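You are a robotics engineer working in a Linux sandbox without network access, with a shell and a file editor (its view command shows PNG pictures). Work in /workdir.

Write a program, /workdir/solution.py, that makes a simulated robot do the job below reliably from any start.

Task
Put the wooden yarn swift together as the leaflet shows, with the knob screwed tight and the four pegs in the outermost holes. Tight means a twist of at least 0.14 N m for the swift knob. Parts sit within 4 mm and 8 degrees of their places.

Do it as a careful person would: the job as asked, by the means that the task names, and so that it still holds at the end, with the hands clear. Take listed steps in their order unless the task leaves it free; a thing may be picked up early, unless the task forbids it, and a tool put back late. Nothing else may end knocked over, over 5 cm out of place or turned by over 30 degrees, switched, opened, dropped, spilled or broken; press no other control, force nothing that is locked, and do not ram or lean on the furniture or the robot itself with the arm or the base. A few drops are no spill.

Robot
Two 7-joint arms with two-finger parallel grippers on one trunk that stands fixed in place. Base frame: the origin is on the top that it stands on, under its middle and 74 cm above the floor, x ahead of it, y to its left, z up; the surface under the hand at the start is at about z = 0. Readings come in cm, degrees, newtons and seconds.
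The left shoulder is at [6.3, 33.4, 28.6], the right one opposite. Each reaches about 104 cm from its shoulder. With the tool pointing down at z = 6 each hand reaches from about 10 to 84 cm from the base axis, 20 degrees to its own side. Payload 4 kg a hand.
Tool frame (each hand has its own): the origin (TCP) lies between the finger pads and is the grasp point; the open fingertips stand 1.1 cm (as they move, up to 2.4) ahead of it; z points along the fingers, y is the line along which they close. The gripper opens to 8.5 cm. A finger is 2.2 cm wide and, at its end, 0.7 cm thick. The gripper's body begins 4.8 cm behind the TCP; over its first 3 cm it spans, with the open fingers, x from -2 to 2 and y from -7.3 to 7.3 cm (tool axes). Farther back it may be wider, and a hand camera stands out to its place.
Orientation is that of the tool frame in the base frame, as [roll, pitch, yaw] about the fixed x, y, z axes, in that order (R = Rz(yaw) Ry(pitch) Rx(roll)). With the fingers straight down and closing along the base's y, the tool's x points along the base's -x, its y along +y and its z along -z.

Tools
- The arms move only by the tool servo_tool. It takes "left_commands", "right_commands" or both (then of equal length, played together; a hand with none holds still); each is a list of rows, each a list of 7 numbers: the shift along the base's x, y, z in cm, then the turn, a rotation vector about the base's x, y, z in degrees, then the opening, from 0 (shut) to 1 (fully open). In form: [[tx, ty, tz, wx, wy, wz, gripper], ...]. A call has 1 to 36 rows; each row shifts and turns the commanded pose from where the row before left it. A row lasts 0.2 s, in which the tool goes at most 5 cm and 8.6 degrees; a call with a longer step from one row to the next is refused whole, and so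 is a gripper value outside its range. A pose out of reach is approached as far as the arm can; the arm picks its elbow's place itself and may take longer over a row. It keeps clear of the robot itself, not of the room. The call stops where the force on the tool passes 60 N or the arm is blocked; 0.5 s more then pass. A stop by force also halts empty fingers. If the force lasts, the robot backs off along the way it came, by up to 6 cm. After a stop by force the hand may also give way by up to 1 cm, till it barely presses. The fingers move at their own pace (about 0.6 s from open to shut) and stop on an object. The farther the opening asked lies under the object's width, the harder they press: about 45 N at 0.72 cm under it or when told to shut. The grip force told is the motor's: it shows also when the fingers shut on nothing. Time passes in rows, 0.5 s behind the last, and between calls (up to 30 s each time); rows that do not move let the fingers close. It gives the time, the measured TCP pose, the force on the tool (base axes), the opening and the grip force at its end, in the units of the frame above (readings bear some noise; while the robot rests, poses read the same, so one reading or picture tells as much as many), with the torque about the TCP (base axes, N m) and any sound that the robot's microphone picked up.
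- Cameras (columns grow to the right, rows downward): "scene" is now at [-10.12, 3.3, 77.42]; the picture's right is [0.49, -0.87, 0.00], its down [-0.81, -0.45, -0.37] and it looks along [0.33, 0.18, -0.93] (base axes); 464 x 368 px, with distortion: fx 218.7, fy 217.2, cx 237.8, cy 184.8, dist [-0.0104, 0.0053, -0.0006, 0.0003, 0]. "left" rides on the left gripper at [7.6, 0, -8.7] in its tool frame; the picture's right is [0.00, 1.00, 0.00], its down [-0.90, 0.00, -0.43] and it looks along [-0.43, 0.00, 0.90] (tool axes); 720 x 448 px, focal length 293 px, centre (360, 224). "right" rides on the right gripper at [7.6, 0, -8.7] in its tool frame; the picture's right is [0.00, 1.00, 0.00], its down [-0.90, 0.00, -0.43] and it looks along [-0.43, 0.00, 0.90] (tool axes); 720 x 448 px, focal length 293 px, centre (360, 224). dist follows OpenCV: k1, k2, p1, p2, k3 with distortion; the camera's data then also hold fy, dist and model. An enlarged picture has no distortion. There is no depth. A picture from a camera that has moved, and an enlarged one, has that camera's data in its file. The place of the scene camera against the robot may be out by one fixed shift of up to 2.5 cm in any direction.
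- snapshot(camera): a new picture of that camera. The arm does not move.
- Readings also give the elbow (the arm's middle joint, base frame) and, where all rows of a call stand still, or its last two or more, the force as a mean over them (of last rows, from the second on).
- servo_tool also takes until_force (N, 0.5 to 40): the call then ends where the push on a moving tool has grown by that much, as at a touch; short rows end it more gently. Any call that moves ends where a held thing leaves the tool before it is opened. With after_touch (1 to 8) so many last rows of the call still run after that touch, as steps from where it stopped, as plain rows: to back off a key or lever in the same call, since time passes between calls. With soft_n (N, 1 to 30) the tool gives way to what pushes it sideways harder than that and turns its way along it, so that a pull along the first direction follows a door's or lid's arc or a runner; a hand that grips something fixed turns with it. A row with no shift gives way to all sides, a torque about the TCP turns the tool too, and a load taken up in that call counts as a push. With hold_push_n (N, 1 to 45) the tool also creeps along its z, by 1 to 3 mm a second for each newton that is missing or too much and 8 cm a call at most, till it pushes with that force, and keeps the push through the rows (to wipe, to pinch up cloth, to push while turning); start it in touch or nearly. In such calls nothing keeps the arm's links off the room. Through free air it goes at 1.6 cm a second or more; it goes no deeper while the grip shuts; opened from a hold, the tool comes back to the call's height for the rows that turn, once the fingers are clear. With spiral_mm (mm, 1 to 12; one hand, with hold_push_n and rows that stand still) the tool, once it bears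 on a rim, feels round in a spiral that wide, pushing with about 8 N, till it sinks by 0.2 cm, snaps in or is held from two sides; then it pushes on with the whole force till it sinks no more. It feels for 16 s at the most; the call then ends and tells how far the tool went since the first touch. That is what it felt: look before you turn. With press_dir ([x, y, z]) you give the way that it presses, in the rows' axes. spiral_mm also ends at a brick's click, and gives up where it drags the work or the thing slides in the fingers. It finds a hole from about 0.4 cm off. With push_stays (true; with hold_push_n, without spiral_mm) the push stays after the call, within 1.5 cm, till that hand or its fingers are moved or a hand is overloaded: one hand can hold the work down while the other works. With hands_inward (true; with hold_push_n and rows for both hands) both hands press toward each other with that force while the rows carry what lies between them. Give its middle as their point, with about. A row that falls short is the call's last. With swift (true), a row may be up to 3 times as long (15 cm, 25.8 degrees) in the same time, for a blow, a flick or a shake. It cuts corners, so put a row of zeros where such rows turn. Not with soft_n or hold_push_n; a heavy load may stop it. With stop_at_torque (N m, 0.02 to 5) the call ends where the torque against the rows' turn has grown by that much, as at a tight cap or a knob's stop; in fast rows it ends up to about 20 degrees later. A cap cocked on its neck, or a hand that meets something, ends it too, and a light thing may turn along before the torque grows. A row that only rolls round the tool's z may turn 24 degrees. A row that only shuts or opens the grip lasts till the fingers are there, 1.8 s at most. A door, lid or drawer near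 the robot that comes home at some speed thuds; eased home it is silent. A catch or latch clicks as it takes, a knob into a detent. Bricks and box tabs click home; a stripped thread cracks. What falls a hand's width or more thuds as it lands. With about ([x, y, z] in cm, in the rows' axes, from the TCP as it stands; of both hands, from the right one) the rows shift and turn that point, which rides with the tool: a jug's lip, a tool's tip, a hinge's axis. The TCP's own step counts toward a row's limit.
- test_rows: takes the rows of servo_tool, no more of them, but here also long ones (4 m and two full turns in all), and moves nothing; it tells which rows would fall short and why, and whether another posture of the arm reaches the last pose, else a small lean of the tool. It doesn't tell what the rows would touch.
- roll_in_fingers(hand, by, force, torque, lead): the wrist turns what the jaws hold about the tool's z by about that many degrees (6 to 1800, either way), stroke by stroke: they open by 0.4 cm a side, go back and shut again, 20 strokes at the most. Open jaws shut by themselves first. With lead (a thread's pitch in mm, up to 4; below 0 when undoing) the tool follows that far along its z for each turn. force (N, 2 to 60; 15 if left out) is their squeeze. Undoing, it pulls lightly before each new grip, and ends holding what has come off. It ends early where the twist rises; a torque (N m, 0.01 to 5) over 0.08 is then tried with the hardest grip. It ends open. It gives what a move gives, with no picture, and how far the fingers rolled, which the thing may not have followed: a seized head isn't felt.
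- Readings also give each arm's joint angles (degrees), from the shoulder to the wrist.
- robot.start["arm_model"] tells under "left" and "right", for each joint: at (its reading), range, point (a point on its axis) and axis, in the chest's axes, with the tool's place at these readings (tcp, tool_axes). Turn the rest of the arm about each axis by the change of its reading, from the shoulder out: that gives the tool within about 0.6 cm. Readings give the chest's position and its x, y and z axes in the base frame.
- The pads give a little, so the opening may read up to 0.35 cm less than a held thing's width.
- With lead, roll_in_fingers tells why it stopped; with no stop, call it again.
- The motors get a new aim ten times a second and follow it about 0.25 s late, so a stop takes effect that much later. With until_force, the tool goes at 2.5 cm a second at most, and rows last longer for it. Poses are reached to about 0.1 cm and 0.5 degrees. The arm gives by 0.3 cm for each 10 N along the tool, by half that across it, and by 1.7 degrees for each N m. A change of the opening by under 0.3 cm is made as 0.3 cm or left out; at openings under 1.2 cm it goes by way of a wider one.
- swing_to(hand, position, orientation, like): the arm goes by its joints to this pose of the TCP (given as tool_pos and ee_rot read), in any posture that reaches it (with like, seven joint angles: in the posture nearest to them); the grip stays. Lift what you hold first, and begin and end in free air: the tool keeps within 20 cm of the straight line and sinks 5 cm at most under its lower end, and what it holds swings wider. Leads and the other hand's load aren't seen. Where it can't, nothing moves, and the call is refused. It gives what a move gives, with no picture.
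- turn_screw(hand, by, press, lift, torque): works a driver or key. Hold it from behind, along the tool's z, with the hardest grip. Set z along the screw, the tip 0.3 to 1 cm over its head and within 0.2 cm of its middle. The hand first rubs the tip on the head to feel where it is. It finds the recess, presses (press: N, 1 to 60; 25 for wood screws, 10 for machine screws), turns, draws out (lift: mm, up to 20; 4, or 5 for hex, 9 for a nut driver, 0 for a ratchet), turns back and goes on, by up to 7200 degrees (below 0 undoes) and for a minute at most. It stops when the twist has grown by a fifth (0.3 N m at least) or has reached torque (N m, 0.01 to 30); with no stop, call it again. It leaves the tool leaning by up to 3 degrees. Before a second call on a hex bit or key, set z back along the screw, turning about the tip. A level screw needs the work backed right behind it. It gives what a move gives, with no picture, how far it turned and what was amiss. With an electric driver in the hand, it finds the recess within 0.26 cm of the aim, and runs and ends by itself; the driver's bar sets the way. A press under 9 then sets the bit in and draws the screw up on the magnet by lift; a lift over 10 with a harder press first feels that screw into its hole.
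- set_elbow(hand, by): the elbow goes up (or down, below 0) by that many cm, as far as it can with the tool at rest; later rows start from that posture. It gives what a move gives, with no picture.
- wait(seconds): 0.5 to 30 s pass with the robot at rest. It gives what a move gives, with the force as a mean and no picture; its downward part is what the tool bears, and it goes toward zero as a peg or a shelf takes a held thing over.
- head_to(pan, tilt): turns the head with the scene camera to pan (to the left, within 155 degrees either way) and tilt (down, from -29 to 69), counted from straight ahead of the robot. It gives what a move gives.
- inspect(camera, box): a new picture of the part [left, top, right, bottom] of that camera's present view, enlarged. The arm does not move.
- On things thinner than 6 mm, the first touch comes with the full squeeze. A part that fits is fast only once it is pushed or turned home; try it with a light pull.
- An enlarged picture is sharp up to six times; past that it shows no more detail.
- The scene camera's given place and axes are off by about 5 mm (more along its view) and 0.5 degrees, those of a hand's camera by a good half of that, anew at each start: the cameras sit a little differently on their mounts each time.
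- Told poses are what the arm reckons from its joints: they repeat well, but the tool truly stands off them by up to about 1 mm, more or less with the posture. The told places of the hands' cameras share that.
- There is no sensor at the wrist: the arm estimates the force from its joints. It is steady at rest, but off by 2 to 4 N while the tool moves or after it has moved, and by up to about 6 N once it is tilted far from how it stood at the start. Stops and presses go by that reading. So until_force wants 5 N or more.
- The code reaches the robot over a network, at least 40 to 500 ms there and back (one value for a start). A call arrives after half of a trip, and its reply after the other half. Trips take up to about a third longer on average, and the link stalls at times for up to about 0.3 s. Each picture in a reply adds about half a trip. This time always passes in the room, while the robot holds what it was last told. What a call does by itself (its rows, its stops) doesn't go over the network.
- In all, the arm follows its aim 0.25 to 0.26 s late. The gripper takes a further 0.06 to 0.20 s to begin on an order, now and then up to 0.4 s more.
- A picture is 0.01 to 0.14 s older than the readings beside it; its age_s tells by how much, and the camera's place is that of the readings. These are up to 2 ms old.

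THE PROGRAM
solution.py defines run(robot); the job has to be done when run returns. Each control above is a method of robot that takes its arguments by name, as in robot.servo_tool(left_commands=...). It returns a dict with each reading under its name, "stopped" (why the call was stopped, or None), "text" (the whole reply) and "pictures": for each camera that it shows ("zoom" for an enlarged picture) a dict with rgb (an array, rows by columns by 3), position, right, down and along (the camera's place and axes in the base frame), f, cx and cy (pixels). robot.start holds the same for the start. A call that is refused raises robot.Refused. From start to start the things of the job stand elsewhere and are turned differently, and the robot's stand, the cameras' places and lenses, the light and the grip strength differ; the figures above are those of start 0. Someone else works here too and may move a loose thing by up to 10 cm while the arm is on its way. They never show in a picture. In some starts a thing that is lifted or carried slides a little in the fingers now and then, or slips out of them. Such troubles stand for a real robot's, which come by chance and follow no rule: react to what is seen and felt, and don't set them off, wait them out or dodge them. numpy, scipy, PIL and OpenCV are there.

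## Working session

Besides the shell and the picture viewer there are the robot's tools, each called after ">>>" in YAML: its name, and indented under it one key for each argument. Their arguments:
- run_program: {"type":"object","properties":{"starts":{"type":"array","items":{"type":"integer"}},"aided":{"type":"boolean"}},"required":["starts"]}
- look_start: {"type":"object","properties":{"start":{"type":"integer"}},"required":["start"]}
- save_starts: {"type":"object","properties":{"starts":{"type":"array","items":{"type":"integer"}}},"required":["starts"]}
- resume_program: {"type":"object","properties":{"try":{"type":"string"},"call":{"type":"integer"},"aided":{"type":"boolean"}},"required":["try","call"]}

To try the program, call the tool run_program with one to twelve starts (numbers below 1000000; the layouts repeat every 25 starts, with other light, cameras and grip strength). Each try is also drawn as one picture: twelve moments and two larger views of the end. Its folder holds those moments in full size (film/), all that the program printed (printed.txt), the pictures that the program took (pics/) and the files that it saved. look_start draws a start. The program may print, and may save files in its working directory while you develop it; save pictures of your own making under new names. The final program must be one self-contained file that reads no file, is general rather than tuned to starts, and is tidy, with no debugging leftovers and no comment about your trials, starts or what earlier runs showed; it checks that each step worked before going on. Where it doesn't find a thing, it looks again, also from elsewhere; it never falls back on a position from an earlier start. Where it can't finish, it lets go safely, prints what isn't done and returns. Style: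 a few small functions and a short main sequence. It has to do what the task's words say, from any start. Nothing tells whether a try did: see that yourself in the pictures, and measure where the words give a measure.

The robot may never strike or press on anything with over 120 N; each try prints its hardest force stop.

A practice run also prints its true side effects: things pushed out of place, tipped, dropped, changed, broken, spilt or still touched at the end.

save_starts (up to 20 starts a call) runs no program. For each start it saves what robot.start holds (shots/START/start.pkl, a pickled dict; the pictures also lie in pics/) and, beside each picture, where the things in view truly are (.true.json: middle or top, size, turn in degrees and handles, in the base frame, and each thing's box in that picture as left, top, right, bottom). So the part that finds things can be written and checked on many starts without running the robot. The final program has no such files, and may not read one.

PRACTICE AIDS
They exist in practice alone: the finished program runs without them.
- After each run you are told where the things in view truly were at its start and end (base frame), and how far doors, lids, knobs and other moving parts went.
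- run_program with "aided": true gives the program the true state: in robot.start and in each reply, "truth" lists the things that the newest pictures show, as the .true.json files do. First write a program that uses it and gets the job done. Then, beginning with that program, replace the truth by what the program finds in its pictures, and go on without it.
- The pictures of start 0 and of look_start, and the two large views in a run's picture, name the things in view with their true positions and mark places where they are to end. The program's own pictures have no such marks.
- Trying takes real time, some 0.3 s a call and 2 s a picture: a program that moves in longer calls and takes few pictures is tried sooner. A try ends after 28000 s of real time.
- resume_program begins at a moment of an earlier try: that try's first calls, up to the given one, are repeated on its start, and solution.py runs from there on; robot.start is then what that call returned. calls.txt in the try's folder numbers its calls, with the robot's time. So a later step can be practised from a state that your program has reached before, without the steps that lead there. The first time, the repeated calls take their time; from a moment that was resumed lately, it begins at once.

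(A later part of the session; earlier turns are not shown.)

```bash
cd /workdir; ls; wc -l src/*.py; cat build.sh
```

```text
__pycache__
build.sh
dev.py
e.py
exp.py
kin.py
lib0.py
mont.py
pics
resume.py
runs
shots
solution.py
src
src_old1
start0
t1.py
t2.py
t3.py
t4.py
t5.py
t6.py
t7.py
t8.py
   78 src/a_base.py
   20 src/a_dev.py
  120 src/b_view.py
  264 src/c_shapes.py
  155 src/d_hand.py
   50 src/e_plan.py
  302 src/f_job.py
  989 total
#!/bin/bash
cd /workdir
if [ "$1" = final ]; then cat src/*.py | grep -v '# DEV$' | cat -s | python3 -c "
import sys,re
s=sys.stdin.read()
s=re.sub(r'\n\n(?=(def |class |@dataclass|# -----))','\n\n\n',s)
s=re.sub(r'watch\((self\.robot\.\w+\(.*?\))\)\[',r'\1[',s)
print(s.rstrip())" > solution.py
else cat src/*.py $1 > solution.py; fi
python3 -m py_compile solution.py
```

```bash
cd /workdir; cat src/a_base.py src/a_dev.py src/b_view.py
```

```text
"""Puts the tabletop yarn swift together.  Lengths are in cm, angles in degrees, all in the base frame."""
import re
from dataclasses import dataclass

import cv2
import numpy as np
from scipy.ndimage import grey_erosion
from scipy.optimize import least_squares
from scipy.spatial.transform import Rotation

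UP = np.array([0., 0., 1.])


class Trouble(Exception):
    """A step did not go as it should."""


def toward(heading):
    return np.array([np.cos(np.radians(heading)), np.sin(np.radians(heading)), 0.])


def bearing(vector):
    return np.degrees(np.arctan2(vector[1], vector[0]))


def wrap(angle, period=360):
    return (angle + period / 2) % period - period / 2


def at_height(point, z):
    return np.array([point[0], point[1], z], float)


def turn(rotvec):
    return Rotation.from_rotvec(rotvec, degrees=True).as_matrix()


def attitude(heading, lean):
    """The tool pointing down, its wrist leaning toward the heading and its camera on the far side."""
    return turn([0, 0, heading]) @ turn([0, lean, 0]) @ np.diag([-1., 1., -1.])


@dataclass
class Pose:
    at: np.ndarray
    axes: np.ndarray

    def place(self, points):
        return self.at + np.asarray(points, float) @ self.axes.T

    def local(self, points):
        return (np.asarray(points, float) - self.at) @ self.axes

    def __matmul__(self, other):
        return Pose(self.place(other.at), self.axes @ other.axes)

    def inverse(self):
        return Pose(self.local(np.zeros(3)), self.axes.T)

    def shifted(self, by):
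        return Pose(self.at + by, self.axes)

    @property
    def yaw(self):
        return bearing(self.axes[:, 0])

    @property
    def tilt(self):
        return np.degrees(np.arccos(np.clip(self.axes[2, 2], -1, 1)))


def spin_between(start, end):
    return Rotation.from_matrix(end.axes @ start.axes.T).as_rotvec(degrees=True)


def level(at, yaw=0.):
    return Pose(np.array(at, float), turn([0, 0, yaw]))


LOG = open('log.txt', 'w') if 'NOLOG' not in globals() else None  # DEV
np.set_printoptions(precision=2, suppress=True, linewidth=220)  # DEV
TRUTH = []  # DEV
def note(*a): print(*a, file=LOG, flush=True)  # DEV
def trail(h, tag=''): note('      .', h.side[0], tag[:5], h.reply['clock'], h.reading('tool_pos'), 'q', np.rint(h.reading('joint angles')), 'F', h.reading('wrist_force'), 'w', h.reading('width'), h.reply['stopped'] or '', *[(k, v) for k, v in h.reply.items() if 'out of' in k or 'sound' in k or 'hear' in k])  # DEV
def watch(r): TRUTH[:] = r.get('truth') or []; return r  # DEV
def true(name, pose): ts = [t for t in TRUTH if name.split()[-1] in t['name']]; return '' if not ts else '| true %s yaw %s tilt %s z %s' % tuple(min(ts, key=lambda t: np.linalg.norm(pose.at[:2] - t['centre'][:2]))[k] for k in ('centre', 'yaw', 'tilt', 'foot_top_z'))  # DEV
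def tell(tag, part, pose, *a): note(tag, part.name, pose.at, 'yaw %.1f tilt %.1f' % (pose.yaw, pose.tilt), *[np.round(v, 2) for v in a], true(part.name, pose))  # DEV
SHOTS = []  # DEV
def overlay(part, views, guess, slack, pose):  # DEV
    if LOG is None: return  # DEV
    import pickle  # DEV
    n = len(SHOTS); SHOTS.append(0); ims = []  # DEV
    for view in views:  # DEV
        im = np.ascontiguousarray(view.picture['rgb'][..., ::-1]); ims.append(im)  # DEV
        for p in view.pixel(pose.place(part.edges(pose.local(view.eye))[:, :3])):  # DEV
            if abs(p).max() < 3000: cv2.circle(im, tuple(np.int32(np.rint(p * 16)).tolist()), 10, (255, 255, 0), -1, cv2.LINE_AA, 4)  # DEV
    cv2.imwrite('ov%03d.jpg' % n, np.vstack([cv2.resize(im, (720, 448)) for im in ims])); note('      (ov%03d)' % n)  # DEV
    pickle.dump((part.name, [({**v.picture, 'rgb': cv2.imencode('.jpg', v.picture['rgb'], [1, 97])[1]}, v.mount, v.cast) for v in views], guess.at, guess.axes, slack, pose.at, pose.axes, list(TRUTH)), open('ov%03d.pkl' % n, 'wb'))  # DEV

# ---------------------------------------------------------------- pictures

CAMERA = Pose(np.array([7.64, 0, -8.7]), turn([0, -25.47, 0]) @ turn([0, 0, 90]))

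OPEN_FINGER = np.array([(0, 448), (0, 405), (70, 360), (130, 355), (228, 266), (258, 266), (264, 320), (222, 405),
                        (232, 440), (285, 420), (360, 420), (360, 448)])


class View:
    """A hand camera's picture; `mount` corrects the told place and axes, `cast` the colours."""

    def __init__(self, picture, mount, cast):
        self.picture, self.cast = picture, cast  # DEV
        self.tint = np.float32(tint(picture) - cast)
        self.f, self.middle = picture['f'], np.array([picture['cx'], picture['cy']])
        axes = Rotation.from_matrix(np.column_stack([picture[k] for k in ('right', 'down', 'along')])).as_matrix()
        self.told = Pose(np.array(picture['position']), axes)
        self.tool = self.told @ CAMERA.inverse()
        self.remount(mount)

    def remount(self, mount):
        self.mount = mount  # DEV
        self.eye, self.axes = self.told.place(mount[:3]), self.told.axes @ turn(mount[3:])

    def without_fingers(self):
        """Blanks the wide-open fingers in a whole picture."""
        for outline in (OPEN_FINGER, OPEN_FINGER * [-1, 1] + [720, 0]):
            cv2.fillPoly(self.tint, [np.int32(outline)], (np.nan,) * 3)
        return self

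    def pixel(self, points):
        d = (np.asarray(points, float) - self.eye) @ self.axes
        return self.middle + self.f * d[..., :2] / np.maximum(d[..., 2:], 1e-3)

    def on_level(self, pixels, z):
        xy = (np.asarray(pixels, float) - self.middle) / self.f
        ray = np.concatenate([xy, np.ones_like(xy[..., :1])], -1) @ self.axes.T
        return self.eye + ray * (z - self.eye[2]) / ray[..., 2:]

    def colours(self, points):
        """The colours at a 2-D array of points; NaN outside the picture."""
        return self.sample(self.pixel(points))

    def sample(self, pixels):
        return cv2.remap(self.tint, np.float32(pixels), None, cv2.INTER_LINEAR, borderValue=(np.nan,) * 3)


def grid(centre, half, step):
    """A level square of points round the centre, indexed [x, y]."""
    ticks = np.arange(-round(half / step), round(half / step) + 1) * step
    x, y = np.meshgrid(ticks, ticks, indexing='ij')
    return np.asarray(centre, float) + np.stack([x, y, 0 * x], -1)


def tint(picture):
    """Each pixel's lightness, redness and yellowness, as logarithms."""
    r, g, b = np.moveaxis(np.asarray(picture['rgb'], np.float32) + 8, -1, 0)
    return np.log(np.dstack([(r + g + b) / 3, r / g, g / b]))


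def colour_cast(pictures):
    """What to take off the tints so that the green mat gets its known colour."""
    tints = np.concatenate([tint(p)[::4, ::4].reshape(-1, 3) for p in pictures])
    return np.median(tints[tints[:, 1] < -.1], 0) - [0, -.35, .17]


def looks(tints, colour):
    light, red, yellow = np.moveaxis(tints, -1, 0)
    grey = (np.abs(red) < .2) & (yellow < .12)
    return {'any': np.isfinite(light),
            'green': red < -.18,
            'red': red > .28,
            'tan': (red > -.15) & (red < .28) & (yellow > .1) & (yellow < .55) & (light > -.6),
            'white': grey & (light > -.15),
            'black': grey & (light < .3)}[colour]


def mat_matches(first, second, step=.08, patch=18, reach=12):
    """Pairs of pixels in two views that show the same spot of the mat."""
    points = grid(at_height((first.eye + second.eye) / 2, 0), 26, step)
    flats = [view.colours(points) for view in (first, second)]
    clear = cv2.morphologyEx(np.uint8(looks(flats[0], 'green') & looks(flats[1], 'green')), cv2.MORPH_CLOSE, np.ones((5, 5)))
    clear = cv2.erode(clear, np.ones((2 * (patch + reach) + 1,) * 2), borderValue=0)
    a, b = (np.nan_to_num(flat[..., 0]) for flat in flats)
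    a, b = (cv2.GaussianBlur(m, None, 1.) - cv2.GaussianBlur(m, None, 5.) for m in (a, b))
    pairs = []
    for i, j in np.argwhere(clear[::25, ::25]) * 25:
        wide = patch + reach
        score = cv2.matchTemplate(b[i - wide:i + wide + 1, j - wide:j + wide + 1],
                                  a[i - patch:i + patch + 1, j - patch:j + patch + 1], cv2.TM_CCOEFF_NORMED)
        u, v = np.unravel_index(score.argmax(), score.shape)
        if score[u, v] > .6 and 0 < u < 2 * reach and 0 < v < 2 * reach:
            shift = [u - reach + summit(*score[u - 1:u + 2, v]), v - reach + summit(*score[u, v - 1:v + 2]), 0]
            pairs.append([first.pixel(points[i, j]), second.pixel(points[i, j] + step * np.array(shift))])
    return np.reshape(pairs, (-1, 2, 2))


def summit(before, peak, after):
    """Where a parabola through three evenly spaced values peaks, counted from the middle one."""
    return (after - before) / np.maximum(2 * (2 * peak - before - after), 1e-6)


def calibrate(views):
    """The mount correction that makes the mat's pattern agree between the views."""
    matches = [(a, b, mat_matches(a, b)) for i, a in enumerate(views) for b in views[:i]]
    if sum(len(pairs) for _, _, pairs in matches) < 40:
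        raise Trouble('too little of the mat is in view to check the camera')

    def misfit(mount):
        for view in views:
            view.remount(mount)
        gaps = [(a.on_level(p[:, 0], 0) - b.on_level(p[:, 1], 0))[:, :2].ravel() for a, b, p in matches]
        return np.concatenate(gaps + [.1 * mount])

    fit = least_squares(misfit, np.zeros(6), loss='soft_l1', f_scale=.05)
    misfit(fit.x)
    calibrate.debug = (np.median(np.abs(fit.fun)), [len(p) for _, _, p in matches])  # DEV
    return fit.x
```

```bash
cd /workdir; cat src/c_shapes.py
```

```text
# ---------------------------------------------------------------- the parts' shapes

def line(start, end, spacing=.4):
    """Points along a straight edge, each followed by the edge's direction."""
    start, end = np.array(start, float), np.array(end, float)
    length = np.linalg.norm(end - start)
    points = np.linspace(start, end, max(3, int(length / spacing)))
    return np.hstack([points, np.tile((end - start) / length, (len(points), 1))])


def arc(radius, z, x=0., middle=0., spread=180.):
    count = max(4, int(spread / 180 * (20 + 16 * radius)))
    a = np.radians(middle + spread * ((2 * np.arange(count) + 1) / count - 1))
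    return np.column_stack([x + radius * np.cos(a), radius * np.sin(a), z + 0 * a, -np.sin(a), np.cos(a), 0 * a])


@dataclass(eq=False)
class Bar:
    """A notched bar along x; the origin is the middle of its underside."""
    name: str
    length: float
    width: float
    height: float
    bores: tuple
    notch_up: bool
    colour = 'red'

    def edges(self, eye):
        a, b, notch = self.length / 2, self.width / 2, self.width / 2 + .5
        found = []
        for side in (-1, 1):
            z = 0 if side * eye[1] > b else self.height
            gap = notch if self.notch_up == (z > 0) else .1
            found += [line([end * gap, side * b, z], [end * (a - .2), side * b, z], .3) for end in (-1, 1)]
            z = 0 if side * eye[0] > a else self.height
            found.append(line([side * a, .2 - b, z], [side * a, b - .2, z], .15))
        for x, radius in self.bores:
            found.append(arc(radius, self.height / 2 if self.notch_up and x == 0 else self.height, x))
        return np.vstack(found)

    def skin(self):
        return np.vstack([line([.4 - self.length / 2, y, self.height], [self.length / 2 - .4, y, self.height])[:, :3]
                          for y in (.7 - self.width / 2, self.width / 2 - .7)])

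    def notch(self):
        """The upper edges of a notch that faces up."""
        b = self.width / 2
        return np.vstack([line([x, .2 - b, self.height], [x, b - .2, self.height], .15) for x in (-b, b)])

    def bulk(self):
        a, b = self.length / 2, self.width / 2
        return np.vstack([line([-a, y, self.height], [a, y, self.height], 1)[:, :3] for y in (-b, 0, b)])


@dataclass(eq=False)
class Round:
    """A turned part about z, with a bore through it or a thinner tenon under it; the origin is at its bottom."""
    name: str
    width: float
    height: float
    colour: str
    bore: float = 0.
    tenon: float = 0.
    chamfer: float = 0.

    def edges(self, eye):
        radius, low, high = self.width / 2, self.tenon, self.height - self.chamfer
        facing, away = bearing(eye), np.hypot(*eye[:2])
        spread = np.degrees(np.arccos(radius / away)) if away > radius else 0
        found = []
        if self.chamfer and eye[2] > high:
            found.append(arc(radius - self.chamfer, self.height))
        for z, open_to_view in ((high, eye[2] > high), (low, eye[2] < low)):
            if open_to_view and not self.chamfer:
                found += [arc(radius, z)] + ([arc(self.bore, z)] if self.bore else [])
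            elif spread > 30 and not open_to_view:
                found.append(arc(radius, z, middle=facing, spread=spread))
        if spread > 50 and high - low > 1:
            rims = [radius * toward(facing + side * spread) for side in (-1, 1)]
            found += [line(rim + (low + .2) * UP, rim + (high - .2) * UP, .25) for rim in rims]
        return np.vstack(found)

    def skin(self):
        return arc((self.width / 2 + self.bore) / 2, self.height)[:, :3]

    def bulk(self):
        return np.vstack([arc(self.width / 2, z)[::4, :3] for z in np.arange(self.height, 0, -1)])


class Leaflet:
    """The standing leaflet, seen by its front bottom edge; the origin is that edge's middle and x points into it."""
    name, colour = 'leaflet', 'white'
    length, width, height, slope = 19.3, 42., 0., .36

    def edges(self, eye):
        return line([0, -self.width / 2, 0], [0, self.width / 2, 0])

    def skin(self):
        return np.vstack([line([x, -self.width / 2, 0], [x, self.width / 2, 0])[:, :3] for x in (.5, 1.)])


LEAFLET = Leaflet()
BORE, PEG_REACH = .46, 18.
ARM_BORES = ((0, BORE),) + tuple((side * x, .52) for side in (-1, 1) for x in (10., 14., PEG_REACH))
FOOT = Bar('swift foot', 26., 4.4, 2.2, (), True)
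CROSS_FOOT = Bar('cross foot', 26., 4.4, 2.2, ((0, BORE),), False)
LOWER_ARM = Bar('lower arm', 40., 3.4, 1.8, ARM_BORES, True)
UPPER_ARM = Bar('upper arm', 40., 3.4, 1.8, ARM_BORES, False)
COLLAR = Round('collar', 3.56, 2.2, 'tan', bore=.44)
WASHER = Round('washer', 4.4, .5, 'white', bore=.44)
KNOB = Round('knob', 2.98, 1.8, 'black', bore=.44)
STUD = Round('stud', .8, 7.8, 'any', tenon=6.5, chamfer=.1)
PEG_HOLE = Round('peg hole', 1.04, 0., 'any')
PEG = Round('peg', 1.6, 10.1, 'tan', tenon=1.6, chamfer=.2)


# ---------------------------------------------------------------- finding and measuring

SURE = .45


def edge_field(image, blur=.8):
    """How clearly and which way each spot of an image is an edge, as a complex number with the angle doubled."""
    gx, gy = np.gradient(cv2.GaussianBlur(image, None, blur) * blur, axis=(0, 1))
    return np.nan_to_num((gx + 1j * gy) ** 2).sum(-1) / (np.nan_to_num(gx ** 2 + gy ** 2).sum(-1) + .01 ** 2)


def stamp(image, points, weights, step):
    """The weighted mean of the image over a pattern of points, for each place of the pattern."""
    cells = np.rint(points[:, :2] / step).astype(int)
    half = np.abs(cells).max(0)
    kernel = np.zeros(2 * half + 1, np.float32)
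    np.add.at(kernel, tuple((cells + half).T), weights / len(points))
    return cv2.filter2D(np.float32(image), -1, kernel, borderType=cv2.BORDER_CONSTANT)


def search(part, views, centre, half, stances, count=1, allowed=None):
    """The best places, as (score, pose), where the part's outline and colour show in the views.

    The stances are the heights and attitudes to try, given as poses over the base frame's origin.
    """
    step = min(.1, part.width / 16) if isinstance(part, Round) else .2
    fields, best, which = {}, -1., 0
    for index, stance in enumerate(stances):
        edges = part.edges(stance.local(stance.place(part.height / 2 * UP) + 40 * UP))
        points, along = stance.place(edges[:, :3]), edges[:, 3:] @ stance.axes.T
        z = round(np.median(points[:, 2]), 1)
        if z not in fields:
            flats = [view.colours(grid(at_height(centre, z), half, step)) for view in views]
            seen = np.maximum(sum(np.isfinite(flat[..., 0]) for flat in flats), min(2, len(views)))
            fields[z] = (sum(map(edge_field, flats)) / seen, sum(looks(flat, part.colour) for flat in flats) / seen)
        field, coloured = fields[z]
        across = -np.exp(2j * np.arctan2(along[:, 1], along[:, 0]))
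        score = stamp(field.real, points, across.real, step) + stamp(field.imag, points, across.imag, step)
        score *= stamp(coloured, stance.place(part.skin()), 1., step)
        which, best = np.where(score > best, index, which), np.maximum(score, best)
    spots, found = grid(at_height(centre, 0), half, step), []
    if allowed:
        best[~allowed(spots)] = -1
    for _ in range(count):
        cell = np.unravel_index(best.argmax(), best.shape)
        pose = stances[which[cell]].shifted(spots[cell])
        found.append((best[cell], pose))
        near = np.abs(pose.local(spots))[..., :2] < [getattr(part, 'length', 2 * part.width) / 2, part.width]
        best[near.all(-1)] = -1
    return found


def trace(part, view, pose, reach):
    """For each edge point, the strongest edge across it in the picture: (point, pixel, normal, cm per pixel)."""
    edges = part.edges(pose.local(view.eye))
    points = pose.place(edges[:, :3])
    pixels = view.pixel(points)
    tangent = view.pixel(pose.place(edges[:, :3] + .01 * edges[:, 3:])) - pixels
    normal = tangent[:, ::-1] * [1, -1] / (np.linalg.norm(tangent, axis=1, keepdims=True) + 1e-9)
    scale = (points - view.eye) @ view.axes[:, 2] / view.f
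    stride = np.maximum(reach / scale, 1.5) / 8
    probes = pixels[:, None] + (stride[:, None] * np.arange(-10, 11))[..., None] * normal[:, None]
    profile = sum(view.sample(probes + k * normal[:, None, ::-1] * [1, -1]) for k in (-1, 0, 1)) / 3
    profile *= (.4, 2., 1.) if part.colour == 'red' else (1., 1., .7)
    strength = np.linalg.norm(profile[:, 4:] - profile[:, :-4], axis=-1)
    inside = np.isfinite(strength).all(1) & (scale > 0)
    strength = np.nan_to_num(strength)
    peak = strength.argmax(1)
    rows, mid = np.arange(len(peak)), np.clip(peak, 1, 15)
    offset = stride * (mid - 8 + np.clip(summit(*(strength[rows, mid + k] for k in (-1, 0, 1))), -1, 1))
    good = inside & (peak == mid) & (strength[rows, mid] > .025)
    return [m[good] for m in (edges[:, :3], pixels + offset[:, None] * normal, normal, scale)], inside.sum()


def nudged(part, pose, by):
    """The pose after three shifts and three turns in the part's own axes, the turns about the middle of its top."""
    pivot = part.height * UP
    return pose @ Pose(by[:3] + pivot - turn(by[3:]) @ pivot, turn(by[3:]))


def measure(part, views, guess, slack, start=np.zeros(6)):
    """Fits the part's edges to the views; returns its pose and the share of the edges in view that agree.

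    The slack tells how far each shift and turn may take the pose from the guess.
    """
    def misses(by):
        pose = nudged(part, guess, by * slack)
        return np.concatenate([((view.pixel(pose.place(points)) - pixels) * normal).sum(1) * scale
                               for view, ((points, pixels, normal, scale), _) in zip(views, traces)])

    by = start / slack
    for reach in np.minimum([.3, .15, .1, .06], part.width / 7):
        traces = [trace(part, view, nudged(part, guess, by * slack), reach) for view in views]
        miss = misses(by)
        slope = np.column_stack([(misses(by + .01 * e) - miss) / .01 for e in np.eye(6)])
        noise = 1.2 * np.concatenate([scale for (_, _, _, scale), _ in traces])
        change = np.zeros(6)
        for _ in range(8):
            weighted = slope.T / (1 + (4 * (miss + slope @ change) / reach) ** 2) / noise ** 2
            change = -np.linalg.solve(weighted @ slope + np.eye(6), weighted @ miss + by)
        by = by + change
    agreeing = np.sum(np.abs(misses(by)) < .06)
    return nudged(part, guess, by * slack), agreeing / max(20, sum(total for _, total in traces))


def edge_scores(part, edges, view, guess, nudges=np.zeros((1, 6))):
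    """How well edges of the part lie on those of the picture, for each nudge of the guess."""
    pivot = part.height * UP
    pixels = view.pixel(guess.place(edges[:, :3]))
    along = (view.pixel(guess.place(edges[:, :3] + .01 * edges[:, 3:])) - pixels) @ [1, 1j]
    shown = np.isfinite(view.sample(pixels[None])[0, :, 0])
    if shown.sum() < 10:
        return np.zeros(len(nudges))
    points = (edges[shown, :3] - pivot) @ turn(nudges[:, 3:]).transpose(0, 2, 1) + pivot + nudges[:, None, :3]
    blur = max(.8, .035 * view.f / np.linalg.norm(guess.place(pivot) - view.eye))
    field = edge_field(view.tint, blur)
    found = cv2.remap(np.dstack([field.real, field.imag]), np.float32(view.pixel(guess.place(points))), None, cv2.INTER_LINEAR)
    across = np.exp(-2j * np.angle(along[shown]))
    return (found[..., 0] @ across.real + found[..., 1] @ across.imag) / shown.sum()


def refind(part, views, guess, slack):
    """Measures a part that should be within three times the slack of the guess; returns (score, pose)."""
    def scores(pose, *nudges):
        return np.mean([edge_scores(part, part.edges(pose.local(v.eye)), v, pose, *nudges) for v in views], 0)

    slack = np.array(slack, float)
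    loose = slack >= [.2, .2, .2, 1, 1, 1]
    nudges = np.random.default_rng(0).uniform(-3, 3, (1000 * loose.sum() ** 2, 6)) * slack * loose
    fits = [measure(part, views, guess, slack, start) for start in nudges[np.argsort(-scores(guess, nudges))[:5]]]
    score, pose = max((((share + scores(pose)[0]) / 2, pose) for pose, share in fits), key=lambda fit: fit[0])
    tell('   refind', part, pose, score, pose.at - guess.at)  # DEV
    overlay(part, views, guess, slack, pose)  # DEV
    return score, pose


def sight(part, view, guess, slack):
    score, pose = refind(part, [view], guess, slack)
    if score < SURE:
        raise Trouble(f'the {part.name} is not where it was expected')
    return pose


def right_way_up(part, views, pose):
    if not isinstance(part, Bar):
        return True
    return (np.mean([edge_scores(part, part.notch(), view, pose) for view in views]) > .25) == part.notch_up
```

```bash
cd /workdir; cat src/d_hand.py src/e_plan.py
```

```text
# ---------------------------------------------------------------- the hands

def tool(at, heading, lean):
    return Pose(np.array(at, float), attitude(heading, lean))


SHOULDER = {'left': np.array([6., 33.4, 28.6]), 'right': np.array([6., -33.4, 28.6])}
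POSTURE = {'left': [-60, 35, -55, 105, 35, 75, 150], 'right': [10, 35, -50, 105, 25, 70, 140]}
UNFOLD = {'left': tool([30, 42, 36], 25, 15), 'right': tool([26, -25, 34], 30, 15)}
REST = {'left': tool([28, 56, 22], 25, 22), 'right': tool([27, -26, 22], 25, 20)}
SURVEY = {'left': [tool([26, 50, 24], 20, 22), tool([29, 40, 18], 55, 22),
                   tool([27, 20, 22], -10, 22), tool([27, 16, 15], -45, 25)],
          'right': [tool([22, -12, 25], 45, 20), tool([27, -3, 24], -10, 15),
                    tool([27, 7, 24], 90, 10), tool([27, 13, 15], 30, 25)]}


class Hand:
    """One arm with its gripper and camera.

    `pose` is where the next rows count from; `load` is the part in the fingers and `held` its pose in the tool's frame.
    """

    def __init__(self, robot, side):
        self.robot, self.side, self.reply = robot, side, robot.start
        self.pose, self.opening = self.measured(), 8.5
        self.mount, self.cast = np.zeros(6), np.zeros(3)
        self.load = self.held = None
        self.clear_height = 15.5

    def call(self, control, **arguments):
        try:
            self.reply = getattr(self.robot, control)(**arguments)
        except self.robot.Refused as refusal:
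            raise Trouble(f'{self.side} hand: {refusal}') from None
        trail(self, control)  # DEV
        return self.reply['stopped'] or ''

    def reading(self, name):
        return np.array(self.reply[f'{self.side}_{name}'], float)

    def measured(self):
        angles = self.reading('ee_rot')
        return Pose(self.reading('tool_pos'), Rotation.from_euler('xyz', angles, degrees=True).as_matrix())

    def rows(self, path, step, swivel):
        rows = []
        for start, end in zip([self.pose, *path], path):
            shift, spin = end.at - start.at, spin_between(start, end)
            count = int(np.ceil(max(np.linalg.norm(shift) / step, np.linalg.norm(spin) / swivel, 1e-6)))
            rows += [[*map(float, shift / count), *map(float, spin / count), self.opening / 8.5]] * count
        return rows

    def reaches(self, *path):
        text = self.robot.test_rows(**{self.side + '_commands': self.rows(path, 99, 99)})['text']
        if 'short' in text: note('   unreachable', path[-1].at, text[:200])  # DEV
        return 'short' not in text

    def move(self, *path, step=4., touch=None):
        """Goes through the poses; with `touch` it stops at that force and tells whether it did."""
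        rows = self.rows(path, step, 8.)
        for first in range(0, len(rows), 36):
            stopped = self.call('servo_tool', **{self.side + '_commands': rows[first:first + 36]},
                                **({'until_force': touch} if touch else {}))
            if 'as much as was asked' in stopped:
                self.follow(rows[:first + int(re.search(r'row (\d+)', stopped)[1])])
                return True
            if stopped or any('out of reach' in key for key in self.reply):
                self.pose = self.measured()
                raise Trouble(f'{self.side} hand: ' + (stopped or 'out of reach'))
        aimed, got = path[-1], self.measured()  # half of the miss is made good by the next move; the rest is chance
        self.pose = Pose((aimed.at + got.at) / 2, turn(spin_between(aimed, got) / 2) @ aimed.axes)
        return False

    def follow(self, rows):
        """Books rows that a touch cut short: the commanded pose lies on the last one's line, level with the tool."""
        for row in np.array(rows):
            self.pose = Pose(self.pose.at + row[:3], turn(row[3:6]) @ self.pose.axes)
        way = row[:3] / (np.linalg.norm(row[:3]) + 1e-9)
        self.pose = self.pose.shifted(way * (way @ (self.measured().at - self.pose.at)))

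    def route(self, *path):
        """The way up, across and down to the last of the poses."""
        return [Pose(at_height(p.at, max(p.at[2], self.clear_height)), p.axes) for p in (self.pose, *path)] + [path[-1]]

    def travel(self, *path):
        self.move(*self.route(*path))

    def tool_for(self, pose):
        """The tool's pose that puts the load at that pose."""
        return pose @ self.held.inverse()

    def carry(self, *path, **how):
        return self.move(*map(self.tool_for, path), **how)

    def load_pose(self):
        return self.measured() @ self.held

    def swing(self, goal):
        """Goes to a pose in the arm's most comfortable posture."""
        angles = Rotation.from_matrix(goal.axes).as_euler('xyz', degrees=True)
        self.call('swing_to', hand=self.side, position=goal.at.tolist(), orientation=angles.tolist(),
                  like=POSTURE[self.side])
        self.pose = self.measured()

    def rest(self):
        self.travel(REST[self.side])
        self.swing(REST[self.side])

    def grip(self, opening):
        self.opening = float(np.clip(opening, 0, 8.5))
        self.move(self.pose)
        return float(self.reading('width'))

    def release(self):
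        """Opens a little and draws the fingers up, off the part."""
        self.load = None
        self.grip(self.reading('width') + 1.8)
        self.move(self.pose.shifted(4 * UP), step=2)

    def look(self, at=None, times=1.7):
        """A picture, enlarged round a point if one is given."""
        if at is None:
            reply = self.robot.snapshot(camera=self.side)
        else:
            ray, half = (self.pose @ CAMERA).local(at), np.array([360, 224]) / times
            aim = np.clip(293 * ray[:2] / ray[2] + [360, 224], half, [720, 448] - half)
            reply = self.robot.inspect(camera=self.side, box=[int(v) for v in (*(aim - half), *(aim + half))])
        watch(reply)  # DEV
        return View(reply['pictures'][self.side if at is None else 'zoom'], self.mount, self.cast)

    def look_over(self, x, y, heading):
        """Two pictures from above a stretch of the mat, a little apart."""
        views = []
        for side in (-1, 1):
            goal = tool([x + 1.5 * side, y + 4 * side, 23], heading, 20)
            if self.pose.at[2] < self.clear_height - 1:
                self.move(self.route(goal)[0])
            self.opening = 8.5
            self.travel(goal)
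            views.append(self.look().without_fingers())
        return views

    def survey(self):
        """Looks round from several places and checks the camera's colours and mount against the mat."""
        pictures = []
        for pose in SURVEY[self.side]:
            self.move(pose)
            pictures.append(self.robot.snapshot(camera=self.side)['pictures'][self.side])
        self.cast = colour_cast(pictures)
        views = [View(picture, self.mount, self.cast).without_fingers() for picture in pictures]
        self.mount = calibrate(views)
        note(self.side, 'mount', self.mount, calibrate.debug)  # DEV
        return views


# ---------------------------------------------------------------- room to move

CARRY_HEIGHT = 12.
POSTS = (([6., 33.4], 5.), ([6., -33.4], 5.), ([0., 0.], 5.), ([4., 0.], 4.5))


def room(leaflet, points):
    """How far points are, sideways, from the robot's own posts and from the leaflet, whose face slopes back."""
    x, y, z = np.moveaxis(leaflet.local(points), -1, 0)
    before, beside = LEAFLET.slope * z - x, np.abs(y) - LEAFLET.width / 2 - 1
    gap = np.hypot(np.maximum(before, 0), np.maximum(beside, 0)) + np.minimum(np.maximum(before, beside), 0)
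    return np.min([gap] + [np.linalg.norm(points[..., :2] - at, axis=-1) - radius for at, radius in POSTS], 0)


def plan_carry(bar, start, goal, leaflet):
    """Level poses that take a bar in the left hand from start to goal, clear of the posts and the leaflet."""
    axes = [np.arange(6., 42, 1.5), np.arange(0., 72, 1.5), np.arange(-120., 121, 6)]
    nodes = np.stack(np.meshgrid(*axes, indexing='ij'), -1)
    heading = np.moveaxis(np.array([np.cos(np.radians(nodes[..., 2])), np.sin(np.radians(nodes[..., 2])), 0 * nodes[..., 2]]), 0, -1)
    middle = nodes * [1, 1, 0] + CARRY_HEIGHT * UP
    spine = middle + np.multiply.outer(np.linspace(-1, 1, 15) * (bar.length / 2 - 1), heading)
    wrist = middle + 16.3 * heading + 31.6 * UP - SHOULDER['left']
    twist = nodes[..., 2] - np.degrees(np.arctan2(wrist[..., 1], wrist[..., 0]))
    spare = np.min([room(leaflet, spine).min(0) - bar.width / 2 - .3,
                    np.linalg.norm(wrist, axis=-1) - 25, (twist + 45) / 5], 0)
    toll = np.maximum(0, 5 - spare) ** 2 / 3 + 300 * (spare < .5)
    first, last = (tuple(np.abs(axis - v).argmin() for axis, v in zip(axes, [*p.at[:2], p.yaw])) for p in (start, goal))
    steps = np.stack(np.meshgrid(*[[-1, 0, 1]] * 3, indexing='ij'), -1)
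    cost = np.full(toll.shape, 1e9)
    cost[last] = 0
    for _ in range(150):
        cost = np.minimum(cost, toll + grey_erosion(cost, structure=-np.linalg.norm(steps, axis=-1), mode='nearest'))
    cells = [first]
    while cells[-1] != last:
        options = np.clip(cells[-1] + steps.reshape(-1, 3), 0, np.array(cost.shape) - 1)
        cells.append(tuple(min(options, key=lambda c: cost[tuple(c)] + np.linalg.norm(c - cells[-1]) * .99)))
    note('   carry spare %.1f' % min(spare[c] for c in cells), [nodes[c].tolist() for c in cells[::4]])  # DEV
    way = np.array([[*start.at[:2], start.yaw]] + [nodes[c] for c in cells[1:-1]] + [[*goal.at[:2], goal.yaw]])
    way[1:-1] = (way[:-2] + way[1:-1] + way[2:]) / 3
    return [level([x, y, CARRY_HEIGHT], yaw) for x, y, yaw in way]



def clearance(pose, opening, points):
    """Roughly how far the gripper and its camera stay from the points."""
    x, y, z = pose.local(points).T
    thick, wide = np.interp(z, [-8.5, -7.8, -2, -1], [4.5, 2, 2, 1.1]), np.interp(z, [-4.8, 0], [7.3, opening / 2 + 1.2])
    camera = np.linalg.norm(points - pose.place(CAMERA.at), axis=1) - 4
    return min(np.max([np.abs(x) - thick, np.abs(y) - wide, z - 2.4], 0).min(), camera.min())
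```

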